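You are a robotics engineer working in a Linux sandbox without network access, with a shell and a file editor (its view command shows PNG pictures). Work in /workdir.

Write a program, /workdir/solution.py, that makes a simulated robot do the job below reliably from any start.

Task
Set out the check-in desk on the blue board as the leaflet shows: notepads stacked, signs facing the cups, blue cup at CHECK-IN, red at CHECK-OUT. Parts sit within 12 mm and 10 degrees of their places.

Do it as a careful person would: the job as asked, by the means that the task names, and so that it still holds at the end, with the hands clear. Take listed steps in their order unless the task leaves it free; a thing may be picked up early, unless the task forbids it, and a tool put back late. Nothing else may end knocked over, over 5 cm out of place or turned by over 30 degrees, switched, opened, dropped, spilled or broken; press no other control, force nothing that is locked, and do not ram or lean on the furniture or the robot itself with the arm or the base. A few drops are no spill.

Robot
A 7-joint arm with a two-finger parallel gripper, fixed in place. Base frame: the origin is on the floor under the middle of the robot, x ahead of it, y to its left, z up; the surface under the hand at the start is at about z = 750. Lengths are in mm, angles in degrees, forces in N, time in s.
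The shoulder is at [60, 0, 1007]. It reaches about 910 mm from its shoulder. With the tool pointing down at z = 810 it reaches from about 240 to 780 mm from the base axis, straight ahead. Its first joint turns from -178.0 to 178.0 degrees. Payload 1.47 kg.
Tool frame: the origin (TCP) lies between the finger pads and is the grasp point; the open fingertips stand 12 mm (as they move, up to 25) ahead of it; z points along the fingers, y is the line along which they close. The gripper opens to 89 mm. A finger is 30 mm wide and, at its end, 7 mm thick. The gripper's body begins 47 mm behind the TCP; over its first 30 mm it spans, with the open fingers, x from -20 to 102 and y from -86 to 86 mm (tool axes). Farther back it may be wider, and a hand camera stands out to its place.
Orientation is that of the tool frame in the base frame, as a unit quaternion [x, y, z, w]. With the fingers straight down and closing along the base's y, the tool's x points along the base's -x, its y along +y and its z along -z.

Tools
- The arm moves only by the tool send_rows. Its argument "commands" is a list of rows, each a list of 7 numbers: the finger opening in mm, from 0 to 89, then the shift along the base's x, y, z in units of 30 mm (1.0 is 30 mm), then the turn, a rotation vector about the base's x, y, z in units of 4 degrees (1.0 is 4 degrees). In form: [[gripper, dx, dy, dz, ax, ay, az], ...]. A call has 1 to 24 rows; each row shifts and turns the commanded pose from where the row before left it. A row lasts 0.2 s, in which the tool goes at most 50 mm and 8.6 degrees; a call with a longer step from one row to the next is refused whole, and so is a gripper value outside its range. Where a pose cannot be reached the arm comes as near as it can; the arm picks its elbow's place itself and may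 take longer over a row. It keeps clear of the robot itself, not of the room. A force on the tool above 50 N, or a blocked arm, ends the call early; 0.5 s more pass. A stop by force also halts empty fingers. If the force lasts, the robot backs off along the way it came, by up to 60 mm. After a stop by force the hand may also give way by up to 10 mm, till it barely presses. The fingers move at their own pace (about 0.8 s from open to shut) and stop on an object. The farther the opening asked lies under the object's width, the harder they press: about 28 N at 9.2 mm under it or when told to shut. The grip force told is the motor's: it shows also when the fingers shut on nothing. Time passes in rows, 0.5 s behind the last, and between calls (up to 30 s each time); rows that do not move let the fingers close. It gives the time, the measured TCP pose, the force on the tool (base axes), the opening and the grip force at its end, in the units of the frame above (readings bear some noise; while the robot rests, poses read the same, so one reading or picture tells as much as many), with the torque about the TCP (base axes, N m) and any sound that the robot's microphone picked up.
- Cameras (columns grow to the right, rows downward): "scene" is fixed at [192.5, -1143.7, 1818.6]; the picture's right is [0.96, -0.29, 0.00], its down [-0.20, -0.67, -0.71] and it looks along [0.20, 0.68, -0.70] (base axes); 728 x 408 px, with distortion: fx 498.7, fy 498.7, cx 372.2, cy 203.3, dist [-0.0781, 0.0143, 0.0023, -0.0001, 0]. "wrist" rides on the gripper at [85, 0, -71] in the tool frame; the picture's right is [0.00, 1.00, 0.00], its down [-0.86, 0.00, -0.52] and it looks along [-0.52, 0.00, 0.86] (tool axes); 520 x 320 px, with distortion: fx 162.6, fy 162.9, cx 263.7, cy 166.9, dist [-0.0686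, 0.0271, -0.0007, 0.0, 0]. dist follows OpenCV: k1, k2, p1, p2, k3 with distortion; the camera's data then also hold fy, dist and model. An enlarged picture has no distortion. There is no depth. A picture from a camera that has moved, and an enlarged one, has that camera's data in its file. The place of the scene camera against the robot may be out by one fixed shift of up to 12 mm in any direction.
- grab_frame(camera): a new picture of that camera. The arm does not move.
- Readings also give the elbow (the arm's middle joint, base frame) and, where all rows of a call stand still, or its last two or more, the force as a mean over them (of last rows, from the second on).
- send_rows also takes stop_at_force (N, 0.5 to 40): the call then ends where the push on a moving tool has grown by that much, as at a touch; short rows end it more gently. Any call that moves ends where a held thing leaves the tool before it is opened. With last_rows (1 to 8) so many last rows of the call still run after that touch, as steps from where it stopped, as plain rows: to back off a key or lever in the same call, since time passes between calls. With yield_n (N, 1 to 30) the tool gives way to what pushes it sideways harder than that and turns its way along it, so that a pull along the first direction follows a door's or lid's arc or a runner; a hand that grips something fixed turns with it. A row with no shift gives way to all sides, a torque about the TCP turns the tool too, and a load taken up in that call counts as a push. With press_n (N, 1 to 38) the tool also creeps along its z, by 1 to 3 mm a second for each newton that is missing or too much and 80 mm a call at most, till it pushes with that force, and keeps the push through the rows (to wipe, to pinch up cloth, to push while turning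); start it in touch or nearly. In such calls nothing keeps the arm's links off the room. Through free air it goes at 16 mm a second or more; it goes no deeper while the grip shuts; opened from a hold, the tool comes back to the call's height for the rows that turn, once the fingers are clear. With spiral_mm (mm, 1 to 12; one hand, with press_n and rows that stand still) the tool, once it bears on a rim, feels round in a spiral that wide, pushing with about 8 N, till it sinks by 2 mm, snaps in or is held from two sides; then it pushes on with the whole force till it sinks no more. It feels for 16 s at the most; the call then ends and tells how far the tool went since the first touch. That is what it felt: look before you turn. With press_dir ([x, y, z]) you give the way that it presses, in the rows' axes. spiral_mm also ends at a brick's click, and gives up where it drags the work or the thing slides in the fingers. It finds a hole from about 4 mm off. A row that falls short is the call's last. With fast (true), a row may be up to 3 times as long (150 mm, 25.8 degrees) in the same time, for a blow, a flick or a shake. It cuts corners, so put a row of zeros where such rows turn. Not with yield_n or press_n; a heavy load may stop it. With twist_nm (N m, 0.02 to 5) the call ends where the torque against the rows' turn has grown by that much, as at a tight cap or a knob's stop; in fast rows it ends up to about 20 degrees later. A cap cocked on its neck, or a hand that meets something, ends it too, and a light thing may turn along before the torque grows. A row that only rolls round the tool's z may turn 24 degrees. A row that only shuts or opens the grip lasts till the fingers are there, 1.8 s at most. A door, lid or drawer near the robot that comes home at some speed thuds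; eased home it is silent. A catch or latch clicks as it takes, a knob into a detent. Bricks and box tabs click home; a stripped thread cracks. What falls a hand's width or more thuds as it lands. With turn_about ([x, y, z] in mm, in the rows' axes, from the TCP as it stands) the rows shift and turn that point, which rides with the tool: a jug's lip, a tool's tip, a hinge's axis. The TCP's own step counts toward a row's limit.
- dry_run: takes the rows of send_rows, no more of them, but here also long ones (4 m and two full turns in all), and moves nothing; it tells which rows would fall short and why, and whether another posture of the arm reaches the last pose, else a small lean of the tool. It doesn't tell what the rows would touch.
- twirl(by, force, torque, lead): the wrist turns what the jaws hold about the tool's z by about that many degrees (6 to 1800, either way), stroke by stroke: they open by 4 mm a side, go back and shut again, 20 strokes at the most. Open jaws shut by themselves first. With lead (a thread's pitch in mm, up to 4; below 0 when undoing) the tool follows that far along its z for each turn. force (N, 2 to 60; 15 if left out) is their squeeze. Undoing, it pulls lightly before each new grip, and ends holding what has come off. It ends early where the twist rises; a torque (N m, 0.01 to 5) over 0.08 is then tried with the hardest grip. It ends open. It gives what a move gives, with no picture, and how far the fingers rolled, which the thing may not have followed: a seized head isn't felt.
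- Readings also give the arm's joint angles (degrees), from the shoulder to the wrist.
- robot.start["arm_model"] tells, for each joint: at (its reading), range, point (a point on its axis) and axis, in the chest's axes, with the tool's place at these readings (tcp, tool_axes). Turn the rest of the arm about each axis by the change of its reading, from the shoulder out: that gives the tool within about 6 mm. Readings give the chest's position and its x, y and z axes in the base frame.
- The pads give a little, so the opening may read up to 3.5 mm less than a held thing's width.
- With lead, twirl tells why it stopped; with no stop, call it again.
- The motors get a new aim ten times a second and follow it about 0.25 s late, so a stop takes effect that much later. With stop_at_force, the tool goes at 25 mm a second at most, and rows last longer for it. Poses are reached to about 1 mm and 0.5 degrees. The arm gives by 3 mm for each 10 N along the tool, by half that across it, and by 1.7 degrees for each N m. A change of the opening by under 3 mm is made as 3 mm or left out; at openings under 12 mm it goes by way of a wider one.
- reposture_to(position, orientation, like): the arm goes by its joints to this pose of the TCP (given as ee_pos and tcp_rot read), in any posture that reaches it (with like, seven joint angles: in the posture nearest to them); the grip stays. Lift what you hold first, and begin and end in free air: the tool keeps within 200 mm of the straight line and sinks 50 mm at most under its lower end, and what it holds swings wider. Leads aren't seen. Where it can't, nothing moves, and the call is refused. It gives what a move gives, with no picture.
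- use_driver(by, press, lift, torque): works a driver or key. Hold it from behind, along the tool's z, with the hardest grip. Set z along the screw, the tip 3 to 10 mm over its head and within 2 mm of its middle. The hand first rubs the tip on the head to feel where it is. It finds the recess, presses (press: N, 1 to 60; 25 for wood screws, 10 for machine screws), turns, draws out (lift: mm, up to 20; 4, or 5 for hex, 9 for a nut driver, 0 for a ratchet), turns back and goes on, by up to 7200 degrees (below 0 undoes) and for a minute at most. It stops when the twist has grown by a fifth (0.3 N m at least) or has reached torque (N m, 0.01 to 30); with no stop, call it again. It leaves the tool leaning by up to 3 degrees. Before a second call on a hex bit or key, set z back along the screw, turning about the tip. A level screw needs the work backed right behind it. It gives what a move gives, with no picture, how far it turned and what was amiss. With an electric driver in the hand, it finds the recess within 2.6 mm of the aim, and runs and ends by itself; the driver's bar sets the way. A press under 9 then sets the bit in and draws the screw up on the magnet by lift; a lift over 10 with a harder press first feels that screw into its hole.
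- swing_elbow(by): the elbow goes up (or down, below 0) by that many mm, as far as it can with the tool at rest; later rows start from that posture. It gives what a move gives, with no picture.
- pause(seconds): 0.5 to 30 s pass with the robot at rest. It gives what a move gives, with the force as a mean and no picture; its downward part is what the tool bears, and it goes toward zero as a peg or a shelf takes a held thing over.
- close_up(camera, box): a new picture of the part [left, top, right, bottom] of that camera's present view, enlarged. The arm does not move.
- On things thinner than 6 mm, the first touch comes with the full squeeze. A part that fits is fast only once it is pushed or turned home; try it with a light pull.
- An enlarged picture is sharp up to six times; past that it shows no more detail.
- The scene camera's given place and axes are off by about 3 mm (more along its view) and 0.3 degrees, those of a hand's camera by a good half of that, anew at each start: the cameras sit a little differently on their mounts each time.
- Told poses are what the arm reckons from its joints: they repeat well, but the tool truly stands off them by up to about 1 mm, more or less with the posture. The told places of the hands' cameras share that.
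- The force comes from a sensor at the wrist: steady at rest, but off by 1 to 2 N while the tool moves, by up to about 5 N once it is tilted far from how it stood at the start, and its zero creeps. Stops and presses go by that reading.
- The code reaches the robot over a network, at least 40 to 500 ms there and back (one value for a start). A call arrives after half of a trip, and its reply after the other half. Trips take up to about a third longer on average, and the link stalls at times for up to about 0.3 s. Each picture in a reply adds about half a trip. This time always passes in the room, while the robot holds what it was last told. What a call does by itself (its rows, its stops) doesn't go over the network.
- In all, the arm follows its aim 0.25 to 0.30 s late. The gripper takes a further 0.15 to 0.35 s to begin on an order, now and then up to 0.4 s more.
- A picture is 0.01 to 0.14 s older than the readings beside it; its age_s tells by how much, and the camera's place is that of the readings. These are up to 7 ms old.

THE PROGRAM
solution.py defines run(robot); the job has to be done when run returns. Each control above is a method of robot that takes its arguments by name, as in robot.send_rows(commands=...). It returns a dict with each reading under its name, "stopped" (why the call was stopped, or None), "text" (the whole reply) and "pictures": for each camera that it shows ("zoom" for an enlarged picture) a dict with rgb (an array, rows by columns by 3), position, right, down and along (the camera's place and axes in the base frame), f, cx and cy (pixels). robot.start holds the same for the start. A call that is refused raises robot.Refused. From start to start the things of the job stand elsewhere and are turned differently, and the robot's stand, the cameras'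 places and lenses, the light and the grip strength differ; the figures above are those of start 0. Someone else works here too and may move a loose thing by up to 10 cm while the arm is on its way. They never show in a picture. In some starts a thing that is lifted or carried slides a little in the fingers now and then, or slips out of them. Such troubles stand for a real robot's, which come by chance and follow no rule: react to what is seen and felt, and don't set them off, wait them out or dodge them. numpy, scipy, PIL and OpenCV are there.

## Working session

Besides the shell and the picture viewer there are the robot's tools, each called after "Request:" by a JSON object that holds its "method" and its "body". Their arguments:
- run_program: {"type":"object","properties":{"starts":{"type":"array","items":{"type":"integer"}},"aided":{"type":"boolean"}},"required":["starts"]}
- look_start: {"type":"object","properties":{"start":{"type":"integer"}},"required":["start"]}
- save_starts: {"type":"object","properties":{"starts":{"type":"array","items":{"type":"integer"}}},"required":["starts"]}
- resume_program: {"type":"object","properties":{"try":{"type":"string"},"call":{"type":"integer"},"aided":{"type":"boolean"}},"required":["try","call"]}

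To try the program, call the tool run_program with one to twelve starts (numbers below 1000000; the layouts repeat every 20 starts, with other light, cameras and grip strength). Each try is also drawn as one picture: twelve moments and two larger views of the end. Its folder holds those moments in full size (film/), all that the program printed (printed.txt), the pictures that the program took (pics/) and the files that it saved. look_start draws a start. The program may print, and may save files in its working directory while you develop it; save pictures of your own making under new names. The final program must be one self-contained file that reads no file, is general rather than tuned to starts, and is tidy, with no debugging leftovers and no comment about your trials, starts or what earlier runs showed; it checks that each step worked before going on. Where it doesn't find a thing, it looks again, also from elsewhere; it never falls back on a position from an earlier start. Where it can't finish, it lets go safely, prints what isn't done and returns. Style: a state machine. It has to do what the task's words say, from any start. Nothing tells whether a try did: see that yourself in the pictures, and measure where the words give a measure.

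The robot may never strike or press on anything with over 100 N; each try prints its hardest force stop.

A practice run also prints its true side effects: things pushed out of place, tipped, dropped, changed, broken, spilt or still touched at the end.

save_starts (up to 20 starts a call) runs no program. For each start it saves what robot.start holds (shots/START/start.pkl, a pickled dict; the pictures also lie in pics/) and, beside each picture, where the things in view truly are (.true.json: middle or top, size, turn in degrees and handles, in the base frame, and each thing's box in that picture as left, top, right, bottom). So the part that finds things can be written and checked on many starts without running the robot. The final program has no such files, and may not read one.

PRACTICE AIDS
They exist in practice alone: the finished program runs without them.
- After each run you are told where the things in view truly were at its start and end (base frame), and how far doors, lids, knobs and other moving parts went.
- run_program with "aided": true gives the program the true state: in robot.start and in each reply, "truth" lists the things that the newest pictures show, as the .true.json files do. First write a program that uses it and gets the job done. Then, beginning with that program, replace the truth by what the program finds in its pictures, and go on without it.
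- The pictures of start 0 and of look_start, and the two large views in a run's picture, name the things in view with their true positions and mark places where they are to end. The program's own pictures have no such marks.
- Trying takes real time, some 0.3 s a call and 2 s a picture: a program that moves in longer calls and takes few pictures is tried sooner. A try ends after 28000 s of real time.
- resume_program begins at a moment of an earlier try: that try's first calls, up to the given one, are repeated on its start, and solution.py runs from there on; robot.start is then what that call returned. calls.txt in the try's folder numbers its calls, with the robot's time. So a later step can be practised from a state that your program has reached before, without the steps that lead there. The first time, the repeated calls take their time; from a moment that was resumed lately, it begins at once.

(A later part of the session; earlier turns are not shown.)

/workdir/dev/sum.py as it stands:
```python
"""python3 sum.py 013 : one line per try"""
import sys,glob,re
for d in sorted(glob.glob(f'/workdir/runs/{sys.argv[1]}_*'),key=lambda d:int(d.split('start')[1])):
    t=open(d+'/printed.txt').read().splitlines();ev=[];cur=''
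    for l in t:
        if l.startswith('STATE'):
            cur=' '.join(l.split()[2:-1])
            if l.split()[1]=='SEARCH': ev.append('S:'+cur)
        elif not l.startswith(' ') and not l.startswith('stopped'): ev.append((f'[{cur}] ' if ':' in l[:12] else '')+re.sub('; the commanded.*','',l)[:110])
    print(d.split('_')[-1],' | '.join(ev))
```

Request:
{"method": "run_program", "body": {"starts": [78,79,80,81,82,83,84,85,86,87,91,92], "aided": true}}

```text
start 78: the program ran to its end; ended at 736 s after 444 calls; force stops 0; side effects: none; picture: runs/018_start78/film.png
truly, at the start (base frame, mm): mesh pen pot middle [512.0, -364.0, 800.0], turned -88.0 degrees; whiteboard eraser middle [529.0, 356.0, 769.0], turned 9.0 degrees; yellow notepad middle [343.0, 427.0, 792.0], turned -93.0 degrees; yellow notepad middle [322.0, -445.0, 792.0], turned -75.0 degrees; hand gel middle [723.0, -160.0, 802.0], turned -112.0 degrees; check-in sign middle [698.0, -354.0, 770.0], turned 160.0 degrees; check-out sign middle [734.0, 346.0, 770.0], turned -7.0 degrees; cup holder middle [744.0, 88.0, 765.0], turned -80.0 degrees; blue paper cup middle [737.0, 190.0, 790.0], turned -75.0 degrees; cup holder middle [744.0, -66.0, 765.0], turned -92.0 degrees; red paper cup middle [737.0, 190.0, 798.0], turned -75.0 degrees; left notepad cover middle [343.0, 426.0, 795.0], turned to -0.0 degrees (shut 0.0, open 182.0)
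truly, at the end (base frame, mm): mesh pen pot middle [561.0, 198.0, 806.0], turned -28.0 degrees; whiteboard eraser middle [530.0, -113.0, 775.0], turned 1.0 degrees; yellow notepad middle [543.0, 2.0, 794.0], turned -90.0 degrees; yellow notepad middle [543.0, 0.0, 788.0], turned -90.0 degrees; hand gel middle [305.0, -1.0, 808.0], turned -158.0 degrees; check-in sign middle [394.0, 149.0, 756.0], turned -90.0 degrees; check-out sign middle [390.0, -152.0, 756.0], turned -91.0 degrees; cup holder middle [305.0, 150.0, 771.0], turned -116.0 degrees; blue paper cup middle [304.0, 151.0, 800.0], turned 0.0 degrees; cup holder middle [304.0, -151.0, 771.0], turned -119.0 degrees; red paper cup middle [303.0, -152.0, 800.0], turned -67.0 degrees; check-in sign face middle [376.0, 149.0, 779.0], turned to -1.1 degrees (shut -55.0, open 60.0); desk board middle [445.0, 0.0, 773.0], turned -90.0 degrees; left notepad cover middle [543.0, 2.0, 797.0], turned to -0.0 degrees (shut 0.0, open 182.0); right notepad cover middle [543.0, 0.0, 792.0], turned to -0.0 degrees (shut 0.0, open 182.0); check-out sign face middle [372.0, -151.0, 779.0], turned to -1.1 degrees (shut -55.0, open 60.0)
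truly, parts that move: left notepad cover turns from 0 (shut) to 182 (open) degrees: -0 at the start, -0 to -0 on the way, -0 at the end; right notepad cover turns from 0 (shut) to 182 (open) degrees: -0 at the start, -0 to -0 on the way, -0 at the end; check-in sign face turns from -55 (shut) to 60 (open) degrees: -0.9 at the start, -2.7 to 5.1 on the way, -1.1 at the end; check-out sign face turns from -55 (shut) to 60 (open) degrees: -0.9 at the start, -3.4 to 5.2 on the way, -1.1 at the end

start 79: the program ran to its end; ended at 625 s after 431 calls; force stops 0; side effects: none; picture: runs/018_start79/film.png
truly, at the start (base frame, mm): mesh pen pot middle [527.0, -370.0, 800.0], turned -90.0 degrees; whiteboard eraser middle [527.0, 373.0, 769.0], turned 11.0 degrees; yellow notepad middle [331.0, 400.0, 792.0], turned -90.0 degrees; yellow notepad middle [362.0, -441.0, 792.0], turned -85.0 degrees; hand gel middle [741.0, -179.0, 802.0], turned -115.0 degrees; check-in sign middle [702.0, -337.0, 770.0], turned 175.0 degrees; check-out sign middle [736.0, 342.0, 770.0], turned 2.0 degrees; cup holder middle [728.0, 71.0, 765.0], turned -98.0 degrees; blue paper cup middle [732.0, 219.0, 790.0], turned -104.0 degrees; cup holder middle [707.0, -60.0, 765.0], turned -61.0 degrees; red paper cup middle [732.0, 219.0, 798.0], turned -104.0 degrees; desk board middle [445.0, 0.0, 773.0], turned -90.0 degrees; left notepad cover middle [331.0, 399.0, 795.0], turned to -0.0 degrees (shut 0.0, open 182.0)
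truly, at the end (base frame, mm): mesh pen pot middle [559.0, 199.0, 806.0], turned -29.0 degrees; whiteboard eraser middle [561.0, -200.0, 775.0], turned 0.0 degrees; yellow notepad middle [542.0, 0.0, 782.0], turned -90.0 degrees; yellow notepad middle [543.0, 0.0, 788.0], turned -90.0 degrees; hand gel middle [305.0, -2.0, 808.0], turned -161.0 degrees; check-in sign middle [395.0, 152.0, 756.0], turned -90.0 degrees; check-out sign middle [393.0, -148.0, 756.0], turned -90.0 degrees; cup holder middle [304.0, 149.0, 771.0], turned -103.0 degrees; blue paper cup middle [304.0, 150.0, 800.0], turned -32.0 degrees; cup holder middle [305.0, -151.0, 771.0], turned -87.0 degrees; red paper cup middle [304.0, -150.0, 800.0], turned -94.0 degrees; check-in sign face middle [377.0, 152.0, 779.0], turned to -1.0 degrees (shut -55.0, open 60.0); desk board middle [445.0, 0.0, 773.0], turned -90.0 degrees; right notepad cover middle [543.0, -1.0, 791.0], turned to -0.0 degrees (shut 0.0, open 182.0); check-out sign face middle [376.0, -148.0, 779.0], turned to -1.2 degrees (shut -55.0, open 60.0); notepad rest middle [331.0, 400.0, 770.0], turned -90.0 degrees
truly, parts that move: left notepad cover turns from 0 (shut) to 182 (open) degrees: -0 at the start, -0 to -0 on the way, -0 at the end; right notepad cover turns from 0 (shut) to 182 (open) degrees: -0 at the start, -0 to -0 on the way, -0 at the end; check-in sign face turns from -55 (shut) to 60 (open) degrees: -0.9 at the start, -2.3 to 6.3 on the way, -1 at the end; check-out sign face turns from -55 (shut) to 60 (open) degrees: -0.9 at the start, -2.3 to 6.4 on the way, -1.2 at the end

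start 80: the program ran to its end; ended at 621 s after 419 calls; force stops 0; side effects: none; picture: runs/018_start80/film.png
truly, at the start (base frame, mm): mesh pen pot middle [509.0, -446.0, 800.0], turned -98.0 degrees; whiteboard eraser middle [535.0, 257.0, 769.0], turned -2.0 degrees; yellow notepad middle [321.0, 317.0, 792.0], turned -95.0 degrees; yellow notepad middle [335.0, -530.0, 792.0], turned -93.0 degrees; hand gel middle [714.0, -262.0, 802.0], turned -98.0 degrees; check-in sign middle [737.0, -454.0, 770.0], turned -163.0 degrees; check-out sign middle [729.0, 240.0, 770.0], turned -4.0 degrees; cup holder middle [708.0, -15.0, 765.0], turned -86.0 degrees; blue paper cup middle [706.0, 123.0, 790.0], turned -89.0 degrees; cup holder middle [692.0, -160.0, 765.0], turned -92.0 degrees; red paper cup middle [706.0, 123.0, 798.0], turned -89.0 degrees; desk board middle [445.0, -100.0, 773.0], turned -90.0 degrees; left notepad cover middle [321.0, 316.0, 795.0], turned to -0.0 degrees (shut 0.0, open 182.0); notepad rest middle [321.0, 317.0, 770.0], turned -95.0 degrees; check-out sign face middle [728.0, 222.0, 793.0], turned to -0.9 degrees (shut -55.0, open 60.0)
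truly, at the end (base frame, mm): mesh pen pot middle [559.0, 100.0, 806.0], turned -41.0 degrees; whiteboard eraser middle [562.0, -300.0, 775.0], turned 0.0 degrees; yellow notepad middle [542.0, -105.0, 782.0], turned -90.0 degrees; yellow notepad middle [542.0, -100.0, 788.0], turned -90.0 degrees; hand gel middle [304.0, -102.0, 808.0], turned -47.0 degrees; check-in sign middle [394.0, 50.0, 756.0], turned -89.0 degrees; check-out sign middle [394.0, -251.0, 756.0], turned -90.0 degrees; cup holder middle [304.0, 48.0, 771.0], turned -44.0 degrees; blue paper cup middle [304.0, 49.0, 800.0], turned -87.0 degrees; cup holder middle [306.0, -251.0, 771.0], turned -124.0 degrees; red paper cup middle [306.0, -252.0, 800.0], turned -143.0 degrees; check-in sign face middle [376.0, 49.0, 779.0], turned to -0.9 degrees (shut -55.0, open 60.0); notepad rest middle [321.0, 317.0, 770.0], turned -95.0 degrees; desk board middle [445.0, -100.0, 773.0], turned -90.0 degrees; right notepad cover middle [542.0, -101.0, 791.0], turned to -0.0 degrees (shut 0.0, open 182.0); left notepad cover middle [542.0, -106.0, 785.0], turned to -0.0 degrees (shut 0.0, open 182.0)
truly, parts that move: left notepad cover turns from 0 (shut) to 182 (open) degrees: -0 at the start, -0 to -0 on the way, -0 at the end; check-out sign face turns from -55 (shut) to 60 (open) degrees: -0.9 at the start, -2.5 to 5.1 on the way, -0.9 at the end; right notepad cover turns from 0 (shut) to 182 (open) degrees: -0 at the start, -0 to -0 on the way, -0 at the end; check-in sign face turns from -55 (shut) to 60 (open) degrees: -0.9 at the start, -3.1 to 5.2 on the way, -0.9 at the end

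start 81: the program ran to its end; ended at 647 s after 385 calls; force stops 0; side effects: none; picture: runs/018_start81/film.png
truly, at the start (base frame, mm): mesh pen pot middle [538.0, -431.0, 800.0], turned -98.0 degrees; whiteboard eraser middle [530.0, 308.0, 769.0], turned -10.0 degrees; yellow notepad middle [330.0, 396.0, 792.0], turned -87.0 degrees; yellow notepad middle [335.0, -475.0, 792.0], turned -108.0 degrees; hand gel middle [691.0, -204.0, 802.0], turned -81.0 degrees; check-in sign middle [724.0, -413.0, 770.0], turned 178.0 degrees; check-out sign middle [725.0, 311.0, 770.0], turned 6.0 degrees; cup holder middle [721.0, 44.0, 765.0], turned -74.0 degrees; blue paper cup middle [723.0, 179.0, 790.0], turned -71.0 degrees; cup holder middle [714.0, -127.0, 765.0], turned -87.0 degrees; red paper cup middle [723.0, 179.0, 798.0], turned -71.0 degrees; desk board middle [445.0, -50.0, 773.0], turned -90.0 degrees
truly, at the end (base frame, mm): mesh pen pot middle [558.0, 151.0, 806.0], turned -40.0 degrees; whiteboard eraser middle [560.0, -250.0, 775.0], turned 0.0 degrees; yellow notepad middle [542.0, -48.0, 788.0], turned -90.0 degrees; yellow notepad middle [542.0, -47.0, 782.0], turned -90.0 degrees; hand gel middle [304.0, -50.0, 808.0], turned -74.0 degrees; check-in sign middle [391.0, 101.0, 756.0], turned -89.0 degrees; check-out sign middle [390.0, -200.0, 756.0], turned -90.0 degrees; cup holder middle [305.0, 100.0, 771.0], turned -55.0 degrees; blue paper cup middle [306.0, 100.0, 800.0], turned -123.0 degrees; cup holder middle [304.0, -200.0, 771.0], turned -115.0 degrees; red paper cup middle [303.0, -201.0, 800.0], turned 175.0 degrees; check-in sign face middle [373.0, 101.0, 779.0], turned to -0.9 degrees (shut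 -55.0, open 60.0); desk board middle [445.0, -50.0, 773.0], turned -90.0 degrees; left notepad cover middle [542.0, -49.0, 791.0], turned to -0.0 degrees (shut 0.0, open 182.0); right notepad cover middle [542.0, -48.0, 785.0], turned to -0.0 degrees (shut 0.0, open 182.0); notepad rest middle [330.0, 396.0, 770.0], turned -87.0 degrees
truly, parts that move: left notepad cover turns from 0 (shut) to 182 (open) degrees: -0 at the start, -0 to -0 on the way, -0 at the end; right notepad cover turns from 0 (shut) to 182 (open) degrees: -0 at the start, -0 to -0 on the way, -0 at the end; check-in sign face turns from -55 (shut) to 60 (open) degrees: -0.9 at the start, -2.4 to 5.3 on the way, -0.9 at the end; check-out sign face turns from -55 (shut) to 60 (open) degrees: -0.9 at the start, -11.7 to 5.2 on the way, -0.8 at the end

start 82: the program ran to its end; ended at 749 s after 408 calls; force stops 0; side effects: none; picture: runs/018_start82/film.png
truly, at the start (base frame, mm): mesh pen pot middle [521.0, -404.0, 800.0], turned -85.0 degrees; whiteboard eraser middle [536.0, 337.0, 769.0], turned 5.0 degrees; yellow notepad middle [330.0, 390.0, 792.0], turned -88.0 degrees; yellow notepad middle [328.0, -465.0, 792.0], turned -85.0 degrees; hand gel middle [705.0, -239.0, 802.0], turned -97.0 degrees; check-in sign middle [731.0, -405.0, 770.0], turned 162.0 degrees; check-out sign middle [745.0, 287.0, 770.0], turned 11.0 degrees; cup holder middle [702.0, 11.0, 765.0], turned -79.0 degrees; blue paper cup middle [715.0, 164.0, 790.0], turned -93.0 degrees; cup holder middle [715.0, -94.0, 765.0], turned -82.0 degrees; red paper cup middle [715.0, 164.0, 798.0], turned -93.0 degrees; left notepad cover middle [330.0, 389.0, 795.0], turned to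 -0.0 degrees (shut 0.0, open 182.0)
truly, at the end (base frame, mm): mesh pen pot middle [560.0, 148.0, 806.0], turned -27.0 degrees; whiteboard eraser middle [562.0, -251.0, 775.0], turned 0.0 degrees; yellow notepad middle [542.0, -48.0, 788.0], turned -90.0 degrees; yellow notepad middle [542.0, -51.0, 782.0], turned -90.0 degrees; hand gel middle [305.0, -53.0, 808.0], turned -148.0 degrees; check-in sign middle [393.0, 100.0, 756.0], turned -90.0 degrees; check-out sign middle [394.0, -200.0, 756.0], turned -90.0 degrees; cup holder middle [304.0, 99.0, 771.0], turned -58.0 degrees; blue paper cup middle [304.0, 99.0, 800.0], turned -146.0 degrees; cup holder middle [305.0, -200.0, 771.0], turned -113.0 degrees; red paper cup middle [304.0, -199.0, 800.0], turned 154.0 degrees; check-in sign face middle [375.0, 100.0, 779.0], turned to -1.0 degrees (shut -55.0, open 60.0); desk board middle [445.0, -50.0, 773.0], turned -90.0 degrees; left notepad cover middle [542.0, -49.0, 791.0], turned to -0.0 degrees (shut 0.0, open 182.0); notepad rest middle [330.0, 390.0, 770.0], turned -88.0 degrees; check-out sign face middle [376.0, -200.0, 779.0], turned to -1.1 degrees (shut -55.0, open 60.0)
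truly, parts that move: left notepad cover turns from 0 (shut) to 182 (open) degrees: -0 at the start, -0 to -0 on the way, -0 at the end; right notepad cover turns from 0 (shut) to 182 (open) degrees: -0 at the start, -0 to -0 on the way, -0 at the end; check-in sign face turns from -55 (shut) to 60 (open) degrees: -0.9 at the start, -2.4 to 5.1 on the way, -1 at the end; check-out sign face turns from -55 (shut) to 60 (open) degrees: -0.9 at the start, -2.8 to 5.1 on the way, -1.1 at the end

start 83: the program ran to its end; ended at 645 s after 386 calls; force stops 0; side effects: none; picture: runs/018_start83/film.png
truly, at the start (base frame, mm): mesh pen pot middle [509.0, -385.0, 800.0], turned -88.0 degrees; whiteboard eraser middle [521.0, 324.0, 769.0], turned -7.0 degrees; yellow notepad middle [336.0, 363.0, 792.0], turned -85.0 degrees; yellow notepad middle [324.0, -467.0, 792.0], turned -97.0 degrees; hand gel middle [727.0, -230.0, 802.0], turned -75.0 degrees; check-in sign middle [696.0, -404.0, 770.0], turned 162.0 degrees; check-out sign middle [733.0, 300.0, 770.0], turned -5.0 degrees; cup holder middle [699.0, 29.0, 765.0], turned -83.0 degrees; blue paper cup middle [712.0, 171.0, 790.0], turned -68.0 degrees; cup holder middle [710.0, -125.0, 765.0], turned -103.0 degrees; red paper cup middle [712.0, 171.0, 798.0], turned -68.0 degrees; desk board middle [445.0, -50.0, 773.0], turned -90.0 degrees
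truly, at the end (base frame, mm): mesh pen pot middle [560.0, 150.0, 806.0], turned -33.0 degrees; whiteboard eraser middle [560.0, -251.0, 775.0], turned 1.0 degrees; yellow notepad middle [542.0, -51.0, 788.0], turned -90.0 degrees; yellow notepad middle [542.0, -46.0, 782.0], turned -90.0 degrees; hand gel middle [304.0, -51.0, 808.0], turned -9.0 degrees; check-in sign middle [394.0, 99.0, 756.0], turned -90.0 degrees; check-out sign middle [394.0, -201.0, 756.0], turned -91.0 degrees; cup holder middle [305.0, -201.0, 771.0], turned -124.0 degrees; blue paper cup middle [305.0, 101.0, 800.0], turned -58.0 degrees; cup holder middle [305.0, 100.0, 771.0], turned -70.0 degrees; red paper cup middle [305.0, -201.0, 800.0], turned -118.0 degrees; check-in sign face middle [376.0, 99.0, 779.0], turned to -1.1 degrees (shut -55.0, open 60.0); desk board middle [445.0, -50.0, 773.0], turned -90.0 degrees; notepad rest middle [336.0, 363.0, 770.0], turned -85.0 degrees; left notepad cover middle [542.0, -52.0, 791.0], turned to -0.0 degrees (shut 0.0, open 182.0); right notepad cover middle [542.0, -47.0, 785.0], turned to -0.0 degrees (shut 0.0, open 182.0)
truly, parts that move: left notepad cover turns from 0 (shut) to 182 (open) degrees: -0 at the start, -0 to -0 on the way, -0 at the end; right notepad cover turns from 0 (shut) to 182 (open) degrees: -0 at the start, -0 to -0 on the way, -0 at the end; check-in sign face turns from -55 (shut) to 60 (open) degrees: -0.9 at the start, -2.5 to 5.1 on the way, -1.1 at the end; check-out sign face turns from -55 (shut) to 60 (open) degrees: -0.9 at the start, -2.6 to 5 on the way, -1.2 at the end

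start 84: the program ran to its end; ended at 623 s after 382 calls; force stops 0; side effects: none; picture: runs/018_start84/film.png
truly, at the start (base frame, mm): mesh pen pot middle [500.0, -442.0, 800.0], turned -91.0 degrees; whiteboard eraser middle [533.0, 281.0, 769.0], turned -9.0 degrees; yellow notepad middle [321.0, 322.0, 792.0], turned -80.0 degrees; yellow notepad middle [334.0, -516.0, 792.0], turned -85.0 degrees; hand gel middle [710.0, -273.0, 802.0], turned -77.0 degrees; check-in sign middle [710.0, -464.0, 770.0], turned -165.0 degrees; check-out sign middle [743.0, 235.0, 770.0], turned -2.0 degrees; cup holder middle [715.0, -4.0, 765.0], turned -126.0 degrees; blue paper cup middle [719.0, 101.0, 790.0], turned -81.0 degrees; cup holder middle [743.0, -175.0, 765.0], turned -99.0 degrees; red paper cup middle [719.0, 101.0, 798.0], turned -81.0 degrees; left notepad cover middle [321.0, 321.0, 795.0], turned to -0.0 degrees (shut 0.0, open 182.0); notepad rest middle [321.0, 322.0, 770.0], turned -80.0 degrees; check-out sign face middle [743.0, 217.0, 793.0], turned to -0.9 degrees (shut -55.0, open 60.0); sign rest middle [743.0, 235.0, 760.0], turned 177.0 degrees
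truly, at the end (base frame, mm): mesh pen pot middle [560.0, 99.0, 806.0], turned -34.0 degrees; whiteboard eraser middle [563.0, -298.0, 775.0], turned 0.0 degrees; yellow notepad middle [543.0, -99.0, 782.0], turned -90.0 degrees; yellow notepad middle [542.0, -100.0, 788.0], turned -90.0 degrees; hand gel middle [305.0, -103.0, 808.0], turned -136.0 degrees; check-in sign middle [393.0, 50.0, 756.0], turned -90.0 degrees; check-out sign middle [395.0, -252.0, 756.0], turned -90.0 degrees; cup holder middle [304.0, 49.0, 771.0], turned -145.0 degrees; blue paper cup middle [304.0, 50.0, 800.0], turned -79.0 degrees; cup holder middle [307.0, -248.0, 771.0], turned -130.0 degrees; red paper cup middle [308.0, -247.0, 800.0], turned -136.0 degrees; check-in sign face middle [375.0, 50.0, 779.0], turned to -1.1 degrees (shut -55.0, open 60.0); notepad rest middle [321.0, 322.0, 770.0], turned -80.0 degrees; desk board middle [445.0, -100.0, 773.0], turned -90.0 degrees; right notepad cover middle [542.0, -101.0, 791.0], turned to -0.0 degrees (shut 0.0, open 182.0); check-out sign face middle [377.0, -252.0, 779.0], turned to -1.1 degrees (shut -55.0, open 60.0)
truly, parts that move: left notepad cover turns from 0 (shut) to 182 (open) degrees: -0 at the start, -0 to -0 on the way, -0 at the end; check-out sign face turns from -55 (shut) to 60 (open) degrees: -0.9 at the start, -2.9 to 5.4 on the way, -1.1 at the end; right notepad cover turns from 0 (shut) to 182 (open) degrees: -0 at the start, -0 to -0 on the way, -0 at the end; check-in sign face turns from -55 (shut) to 60 (open) degrees: -0.9 at the start, -2.9 to 5.2 on the way, -1.1 at the end

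start 85: the program ran to its end; ended at 563 s after 391 calls; force stops 0; side effects: none; picture: runs/018_start85/film.png
truly, at the start (base frame, mm): mesh pen pot middle [528.0, -432.0, 800.0], turned -90.0 degrees; whiteboard eraser middle [517.0, 266.0, 769.0], turned 28.0 degrees; yellow notepad middle [336.0, 346.0, 792.0], turned -92.0 degrees; yellow notepad middle [343.0, -504.0, 792.0], turned -96.0 degrees; hand gel middle [714.0, -275.0, 802.0], turned -108.0 degrees; check-in sign middle [710.0, -453.0, 770.0], turned 161.0 degrees; check-out sign middle [742.0, 240.0, 770.0], turned -5.0 degrees; cup holder middle [703.0, -52.0, 765.0], turned -83.0 degrees; blue paper cup middle [737.0, 113.0, 790.0], turned -78.0 degrees; cup holder middle [734.0, -156.0, 765.0], turned -69.0 degrees; red paper cup middle [737.0, 113.0, 798.0], turned -78.0 degrees; desk board middle [445.0, -100.0, 773.0], turned -90.0 degrees; right notepad cover middle [343.0, -505.0, 795.0], turned to -0.0 degrees (shut 0.0, open 182.0); notepad rest middle [343.0, -504.0, 770.0], turned -96.0 degrees; check-in sign face middle [716.0, -436.0, 793.0], turned to -0.9 degrees (shut -55.0, open 60.0); sign rest middle [710.0, -453.0, 760.0], turned -19.0 degrees
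truly, at the end (base frame, mm): mesh pen pot middle [559.0, 103.0, 806.0], turned -37.0 degrees; whiteboard eraser middle [560.0, -299.0, 775.0], turned 0.0 degrees; yellow notepad middle [542.0, -99.0, 788.0], turned -90.0 degrees; yellow notepad middle [542.0, -102.0, 782.0], turned -90.0 degrees; hand gel middle [305.0, -100.0, 808.0], turned -137.0 degrees; check-in sign middle [394.0, 51.0, 756.0], turned -90.0 degrees; check-out sign middle [393.0, -248.0, 756.0], turned -90.0 degrees; cup holder middle [304.0, 52.0, 771.0], turned -66.0 degrees; blue paper cup middle [305.0, 52.0, 800.0], turned -135.0 degrees; cup holder middle [305.0, -249.0, 771.0], turned -102.0 degrees; red paper cup middle [306.0, -247.0, 800.0], turned 169.0 degrees; check-in sign face middle [376.0, 51.0, 779.0], turned to -1.1 degrees (shut -55.0, open 60.0); notepad rest middle [336.0, 346.0, 770.0], turned -92.0 degrees; desk board middle [445.0, -100.0, 773.0], turned -90.0 degrees; left notepad cover middle [542.0, -100.0, 791.0], turned to -0.0 degrees (shut 0.0, open 182.0); check-out sign face middle [375.0, -248.0, 779.0], turned to -1.2 degrees (shut -55.0, open 60.0)
truly, parts that move: right notepad cover turns from 0 (shut) to 182 (open) degrees: -0 at the start, -0 to -0 on the way, -0 at the end; check-in sign face turns from -55 (shut) to 60 (open) degrees: -0.9 at the start, -2.4 to 5.1 on the way, -1.1 at the end; left notepad cover turns from 0 (shut) to 182 (open) degrees: -0 at the start, -0 to -0 on the way, -0 at the end; check-out sign face turns from -55 (shut) to 60 (open) degrees: -0.9 at the start, -2.8 to 5.1 on the way, -1.2 at the end

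start 86: the program ran to its end; ended at 751 s after 517 calls; force stops 0; side effects: none; picture: runs/018_start86/film.png
truly, at the start (base frame, mm): mesh pen pot middle [536.0, -436.0, 800.0], turned -93.0 degrees; whiteboard eraser middle [517.0, 251.0, 769.0], turned 26.0 degrees; yellow notepad middle [325.0, 293.0, 792.0], turned -90.0 degrees; yellow notepad middle [326.0, -509.0, 792.0], turned -80.0 degrees; hand gel middle [703.0, -293.0, 802.0], turned -95.0 degrees; check-in sign middle [732.0, -449.0, 770.0], turned 172.0 degrees; check-out sign middle [727.0, 244.0, 770.0], turned 1.0 degrees; cup holder middle [715.0, -7.0, 765.0], turned -55.0 degrees; blue paper cup middle [705.0, 112.0, 790.0], turned -90.0 degrees; cup holder middle [731.0, -145.0, 765.0], turned -88.0 degrees; red paper cup middle [705.0, 112.0, 798.0], turned -90.0 degrees; desk board middle [445.0, -100.0, 773.0], turned -90.0 degrees; right notepad cover middle [326.0, -510.0, 795.0], turned to -0.0 degrees (shut 0.0, open 182.0); notepad rest middle [326.0, -509.0, 770.0], turned -80.0 degrees
truly, at the end (base frame, mm): mesh pen pot middle [560.0, 101.0, 806.0], turned -41.0 degrees; whiteboard eraser middle [560.0, -301.0, 775.0], turned 0.0 degrees; yellow notepad middle [542.0, -99.0, 788.0], turned -90.0 degrees; yellow notepad middle [542.0, -104.0, 782.0], turned -90.0 degrees; hand gel middle [304.0, -102.0, 808.0], turned -153.0 degrees; check-in sign middle [395.0, 51.0, 756.0], turned -90.0 degrees; check-out sign middle [393.0, -249.0, 756.0], turned -90.0 degrees; cup holder middle [305.0, 52.0, 771.0], turned -13.0 degrees; blue paper cup middle [305.0, 51.0, 800.0], turned -86.0 degrees; cup holder middle [304.0, -250.0, 771.0], turned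 -122.0 degrees; red paper cup middle [303.0, -249.0, 800.0], turned -143.0 degrees; check-in sign face middle [377.0, 51.0, 779.0], turned to -1.6 degrees (shut -55.0, open 60.0); notepad rest middle [325.0, 293.0, 770.0], turned -90.0 degrees; desk board middle [445.0, -100.0, 773.0], turned -90.0 degrees; left notepad cover middle [542.0, -100.0, 791.0], turned to -0.0 degrees (shut 0.0, open 182.0); check-out sign face middle [375.0, -249.0, 779.0], turned to -1.0 degrees (shut -55.0, open 60.0)
truly, parts that move: right notepad cover turns from 0 (shut) to 182 (open) degrees: -0 at the start, -0 to -0 on the way, -0 at the end; left notepad cover turns from 0 (shut) to 182 (open) degrees: -0 at the start, -0 to -0 on the way, -0 at the end; check-out sign face turns from -55 (shut) to 60 (open) degrees: -0.9 at the start, -2.3 to 4.8 on the way, -1 at the end; check-in sign face turns from -55 (shut) to 60 (open) degrees: -0.9 at the start, -2.3 to 6 on the way, -1.6 at the end

start 87: the program ran to its end; ended at 655 s after 382 calls; force stops 0; side effects: none; picture: runs/018_start87/film.png
truly, at the start (base frame, mm): mesh pen pot middle [525.0, -460.0, 800.0], turned -90.0 degrees; whiteboard eraser middle [522.0, 280.0, 769.0], turned -9.0 degrees; yellow notepad middle [338.0, 297.0, 792.0], turned -90.0 degrees; yellow notepad middle [337.0, -525.0, 792.0], turned -113.0 degrees; hand gel middle [740.0, -256.0, 802.0], turned -109.0 degrees; check-in sign middle [703.0, -451.0, 770.0], turned -169.0 degrees; check-out sign middle [731.0, 262.0, 770.0], turned 5.0 degrees; cup holder middle [737.0, -34.0, 765.0], turned -89.0 degrees; blue paper cup middle [727.0, 90.0, 790.0], turned -88.0 degrees; cup holder middle [716.0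, -154.0, 765.0], turned -92.0 degrees; red paper cup middle [727.0, 90.0, 798.0], turned -88.0 degrees; desk board middle [445.0, -100.0, 773.0], turned -90.0 degrees; left notepad cover middle [338.0, 296.0, 795.0], turned to -0.0 degrees (shut 0.0, open 182.0); notepad rest middle [338.0, 297.0, 770.0], turned -90.0 degrees
truly, at the end (base frame, mm): mesh pen pot middle [560.0, 101.0, 806.0], turned -34.0 degrees; whiteboard eraser middle [562.0, -301.0, 775.0], turned 0.0 degrees; yellow notepad middle [542.0, -99.0, 788.0], turned -90.0 degrees; yellow notepad middle [542.0, -102.0, 782.0], turned -90.0 degrees; hand gel middle [306.0, -101.0, 808.0], turned -51.0 degrees; check-in sign middle [392.0, 49.0, 756.0], turned -90.0 degrees; check-out sign middle [393.0, -249.0, 756.0], turned -90.0 degrees; cup holder middle [305.0, 50.0, 771.0], turned -45.0 degrees; blue paper cup middle [305.0, 50.0, 800.0], turned -83.0 degrees; cup holder middle [305.0, -250.0, 771.0], turned -124.0 degrees; red paper cup middle [305.0, -250.0, 800.0], turned -140.0 degrees; check-in sign face middle [374.0, 49.0, 779.0], turned to -0.8 degrees (shut -55.0, open 60.0); notepad rest middle [338.0, 297.0, 770.0], turned -90.0 degrees; desk board middle [445.0, -100.0, 773.0], turned -90.0 degrees; left notepad cover middle [542.0, -99.0, 791.0], turned to -0.0 degrees (shut 0.0, open 182.0); right notepad cover middle [542.0, -103.0, 785.0], turned to -0.0 degrees (shut 0.0, open 182.0)
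truly, parts that move: left notepad cover turns from 0 (shut) to 182 (open) degrees: -0 at the start, -0 to -0 on the way, -0 at the end; right notepad cover turns from 0 (shut) to 182 (open) degrees: -0 at the start, -0 to -0 on the way, -0 at the end; check-out sign face turns from -55 (shut) to 60 (open) degrees: -0.9 at the start, -11.1 to 5.1 on the way, -1.1 at the end; check-in sign face turns from -55 (shut) to 60 (open) degrees: -0.9 at the start, -2.2 to 5.3 on the way, -0.8 at the end

start 91: the program ran to its end; ended at 679 s after 381 calls; force stops 0; side effects: none; picture: runs/018_start91/film.png
truly, at the start (base frame, mm): mesh pen pot middle [511.0, -355.0, 800.0], turned -95.0 degrees; whiteboard eraser middle [530.0, 370.0, 769.0], turned 0.0 degrees; yellow notepad middle [350.0, 400.0, 792.0], turned -88.0 degrees; yellow notepad middle [320.0, -447.0, 792.0], turned -96.0 degrees; hand gel middle [704.0, -185.0, 802.0], turned -98.0 degrees; check-in sign middle [725.0, -341.0, 770.0], turned 178.0 degrees; check-out sign middle [721.0, 354.0, 770.0], turned -3.0 degrees; cup holder middle [701.0, 56.0, 765.0], turned -99.0 degrees; blue paper cup middle [716.0, 210.0, 790.0], turned -107.0 degrees; cup holder middle [721.0, -60.0, 765.0], turned -101.0 degrees; red paper cup middle [716.0, 210.0, 798.0], turned -107.0 degrees; left notepad cover middle [350.0, 399.0, 795.0], turned to -0.0 degrees (shut 0.0, open 182.0); notepad rest middle [350.0, 400.0, 770.0], turned -88.0 degrees; check-out sign face middle [720.0, 336.0, 793.0], turned to -0.9 degrees (shut -55.0, open 60.0); sign rest middle [721.0, 354.0, 760.0], turned 176.0 degrees; desk board middle [445.0, 0.0, 773.0], turned -90.0 degrees
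truly, at the end (base frame, mm): mesh pen pot middle [560.0, 198.0, 806.0], turned -35.0 degrees; whiteboard eraser middle [562.0, -201.0, 775.0], turned 0.0 degrees; yellow notepad middle [543.0, -1.0, 788.0], turned -90.0 degrees; yellow notepad middle [543.0, -2.0, 782.0], turned -90.0 degrees; hand gel middle [305.0, -1.0, 808.0], turned -82.0 degrees; check-in sign middle [393.0, 150.0, 756.0], turned -89.0 degrees; check-out sign middle [394.0, -150.0, 756.0], turned -90.0 degrees; cup holder middle [305.0, 150.0, 771.0], turned -73.0 degrees; blue paper cup middle [305.0, 151.0, 800.0], turned -35.0 degrees; cup holder middle [305.0, -151.0, 771.0], turned -97.0 degrees; red paper cup middle [304.0, -152.0, 800.0], turned -98.0 degrees; check-in sign face middle [375.0, 150.0, 779.0], turned to -1.0 degrees (shut -55.0, open 60.0); desk board middle [445.0, 0.0, 773.0], turned -90.0 degrees; left notepad cover middle [543.0, -2.0, 791.0], turned to -0.0 degrees (shut 0.0, open 182.0); right notepad cover middle [543.0, -3.0, 785.0], turned to -0.0 degrees (shut 0.0, open 182.0); check-out sign face middle [376.0, -150.0, 779.0], turned to -1.0 degrees (shut -55.0, open 60.0)
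truly, parts that move: left notepad cover turns from 0 (shut) to 182 (open) degrees: -0 at the start, -0 to -0 on the way, -0 at the end; check-out sign face turns from -55 (shut) to 60 (open) degrees: -0.9 at the start, -2.5 to 5.2 on the way, -1 at the end; right notepad cover turns from 0 (shut) to 182 (open) degrees: -0 at the start, -0 to -0 on the way, -0 at the end; check-in sign face turns from -55 (shut) to 60 (open) degrees: -0.9 at the start, -2.6 to 5.3 on the way, -1 at the end

start 92: the program ran to its end; ended at 792 s after 538 calls; force stops 0; side effects: none; picture: runs/018_start92/film.png
truly, at the start (base frame, mm): mesh pen pot middle [497.0, -548.0, 800.0], turned -91.0 degrees; whiteboard eraser middle [523.0, 154.0, 769.0], turned 11.0 degrees; yellow notepad middle [340.0, 229.0, 792.0], turned -87.0 degrees; yellow notepad middle [342.0, -604.0, 792.0], turned -88.0 degrees; hand gel middle [738.0, -390.0, 802.0], turned -68.0 degrees; check-in sign middle [717.0, -565.0, 770.0], turned -176.0 degrees; check-out sign middle [718.0, 153.0, 770.0], turned -3.0 degrees; cup holder middle [728.0, -147.0, 765.0], turned -110.0 degrees; blue paper cup middle [735.0, -26.0, 790.0], turned -96.0 degrees; cup holder middle [740.0, -255.0, 765.0], turned -109.0 degrees; red paper cup middle [735.0, -26.0, 798.0], turned -96.0 degrees; desk board middle [445.0, -200.0, 773.0], turned -90.0 degrees; left notepad cover middle [340.0, 229.0, 795.0], turned to -0.0 degrees (shut 0.0, open 182.0); check-out sign face middle [716.0, 135.0, 793.0], turned to -0.9 degrees (shut -55.0, open 60.0); sign rest middle [718.0, 153.0, 760.0], turned 176.0 degrees
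truly, at the end (base frame, mm): mesh pen pot middle [561.0, 0.0, 806.0], turned -40.0 degrees; whiteboard eraser middle [561.0, -399.0, 775.0], turned 0.0 degrees; yellow notepad middle [542.0, -195.0, 788.0], turned -90.0 degrees; yellow notepad middle [542.0, -199.0, 782.0], turned -90.0 degrees; hand gel middle [302.0, -198.0, 808.0], turned -23.0 degrees; check-in sign middle [393.0, -46.0, 756.0], turned -91.0 degrees; check-out sign middle [389.0, -350.0, 756.0], turned -90.0 degrees; cup holder middle [304.0, -50.0, 771.0], turned -75.0 degrees; blue paper cup middle [303.0, -49.0, 800.0], turned -165.0 degrees; cup holder middle [306.0, -350.0, 771.0], turned -114.0 degrees; red paper cup middle [306.0, -349.0, 800.0], turned 152.0 degrees; notepad rest middle [340.0, 229.0, 770.0], turned -87.0 degrees; check-in sign face middle [375.0, -46.0, 779.0], turned to -1.0 degrees (shut -55.0, open 60.0); desk board middle [445.0, -200.0, 773.0], turned -90.0 degrees; left notepad cover middle [542.0, -196.0, 791.0], turned to -0.0 degrees (shut 0.0, open 182.0)
truly, parts that move: left notepad cover turns from 0 (shut) to 182 (open) degrees: -0 at the start, -0 to -0 on the way, -0 at the end; check-out sign face turns from -55 (shut) to 60 (open) degrees: -0.9 at the start, -4.6 to 6.2 on the way, -1 at the end; right notepad cover turns from 0 (shut) to 182 (open) degrees: -0 at the start, -0 to -0 on the way, -0 at the end; check-in sign face turns from -55 (shut) to 60 (open) degrees: -0.9 at the start, -2.9 to 5.2 on the way, -1 at the end
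```

```bash
cd /workdir; python3 dev/sum.py 018
```

```text
start78 [eraser] carry: stopped in row 7: the held thing left the tool | S:eraser | [eraser] approach: there is no way to take the eraser | S:eraser | [eraser] approach: there is no way to take the eraser | S:eraser | Not in place: eraser. | cpu 86 pictures 117 time 734.1 MB 392
start79 The desk is set out. | cpu 93 pictures 116 time 624.7 MB 352
start80 [hand gel] carry: stopped in row 23: the held thing left the tool | S:hand gel | The desk is set out. | cpu 76 pictures 112 time 620.5 MB 354
start81 The desk is set out. | cpu 105 pictures 104 time 645.5 MB 358
start82 [eraser] approach: the eraser has moved | S:eraser | The desk is set out. | cpu 80 pictures 111 time 747.0 MB 356
start83 The desk is set out. | cpu 75 pictures 104 time 643.4 MB 359
start84 The desk is set out. | cpu 103 pictures 104 time 621.8 MB 375
start85 The desk is set out. | cpu 107 pictures 104 time 562.7 MB 355
start86 [CHECK-IN sign] take: the CHECK-IN sign has moved | S:CHECK-IN sign | [CHECK-OUT sign] carry: stopped in row 13: the held thing left the tool | S:CHECK-OUT sign | The desk is set out. | cpu 105 pictures 146 time 750.6 MB 357
start87 The desk is set out. | cpu 80 pictures 104 time 653.6 MB 356
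start91 The desk is set out. | cpu 74 pictures 104 time 677.1 MB 349
start92 [upper notepad] approach: there is no way to take the upper notepad | S:upper notepad | [upper notepad] approach: there is no way to take the upper notepad | S:upper notepad | The desk is set out. | cpu 130 pictures 158 time 791.1 MB 376
```

```bash
cd /workdir && ls && wc -l src/*.py && cat build.sh
```

```text
__pycache__
build.sh
dev
old
pics
runs
shots
solution.py
src
start0
  372 src/a_core.py
  301 src/b_plan.py
  162 src/c_see.py
  232 src/d_view.py
  191 src/e_find.py
  217 src/f_desk.py
  370 src/g_job.py
 1845 total
#!/bin/bash
# ./build.sh dev [extra files]  -> solution.py with harness;  ./build.sh final -> stripped
cd /workdir
if [ "$1" = dev ]; then shift; cat src/[a-g]_*.py dev/harness.py "$@" > solution.py
else cat src/[a-g]_*.py | grep -v '^ *DBG(' > solution.py; fi
python3 -m py_compile solution.py && wc -l solution.py
```

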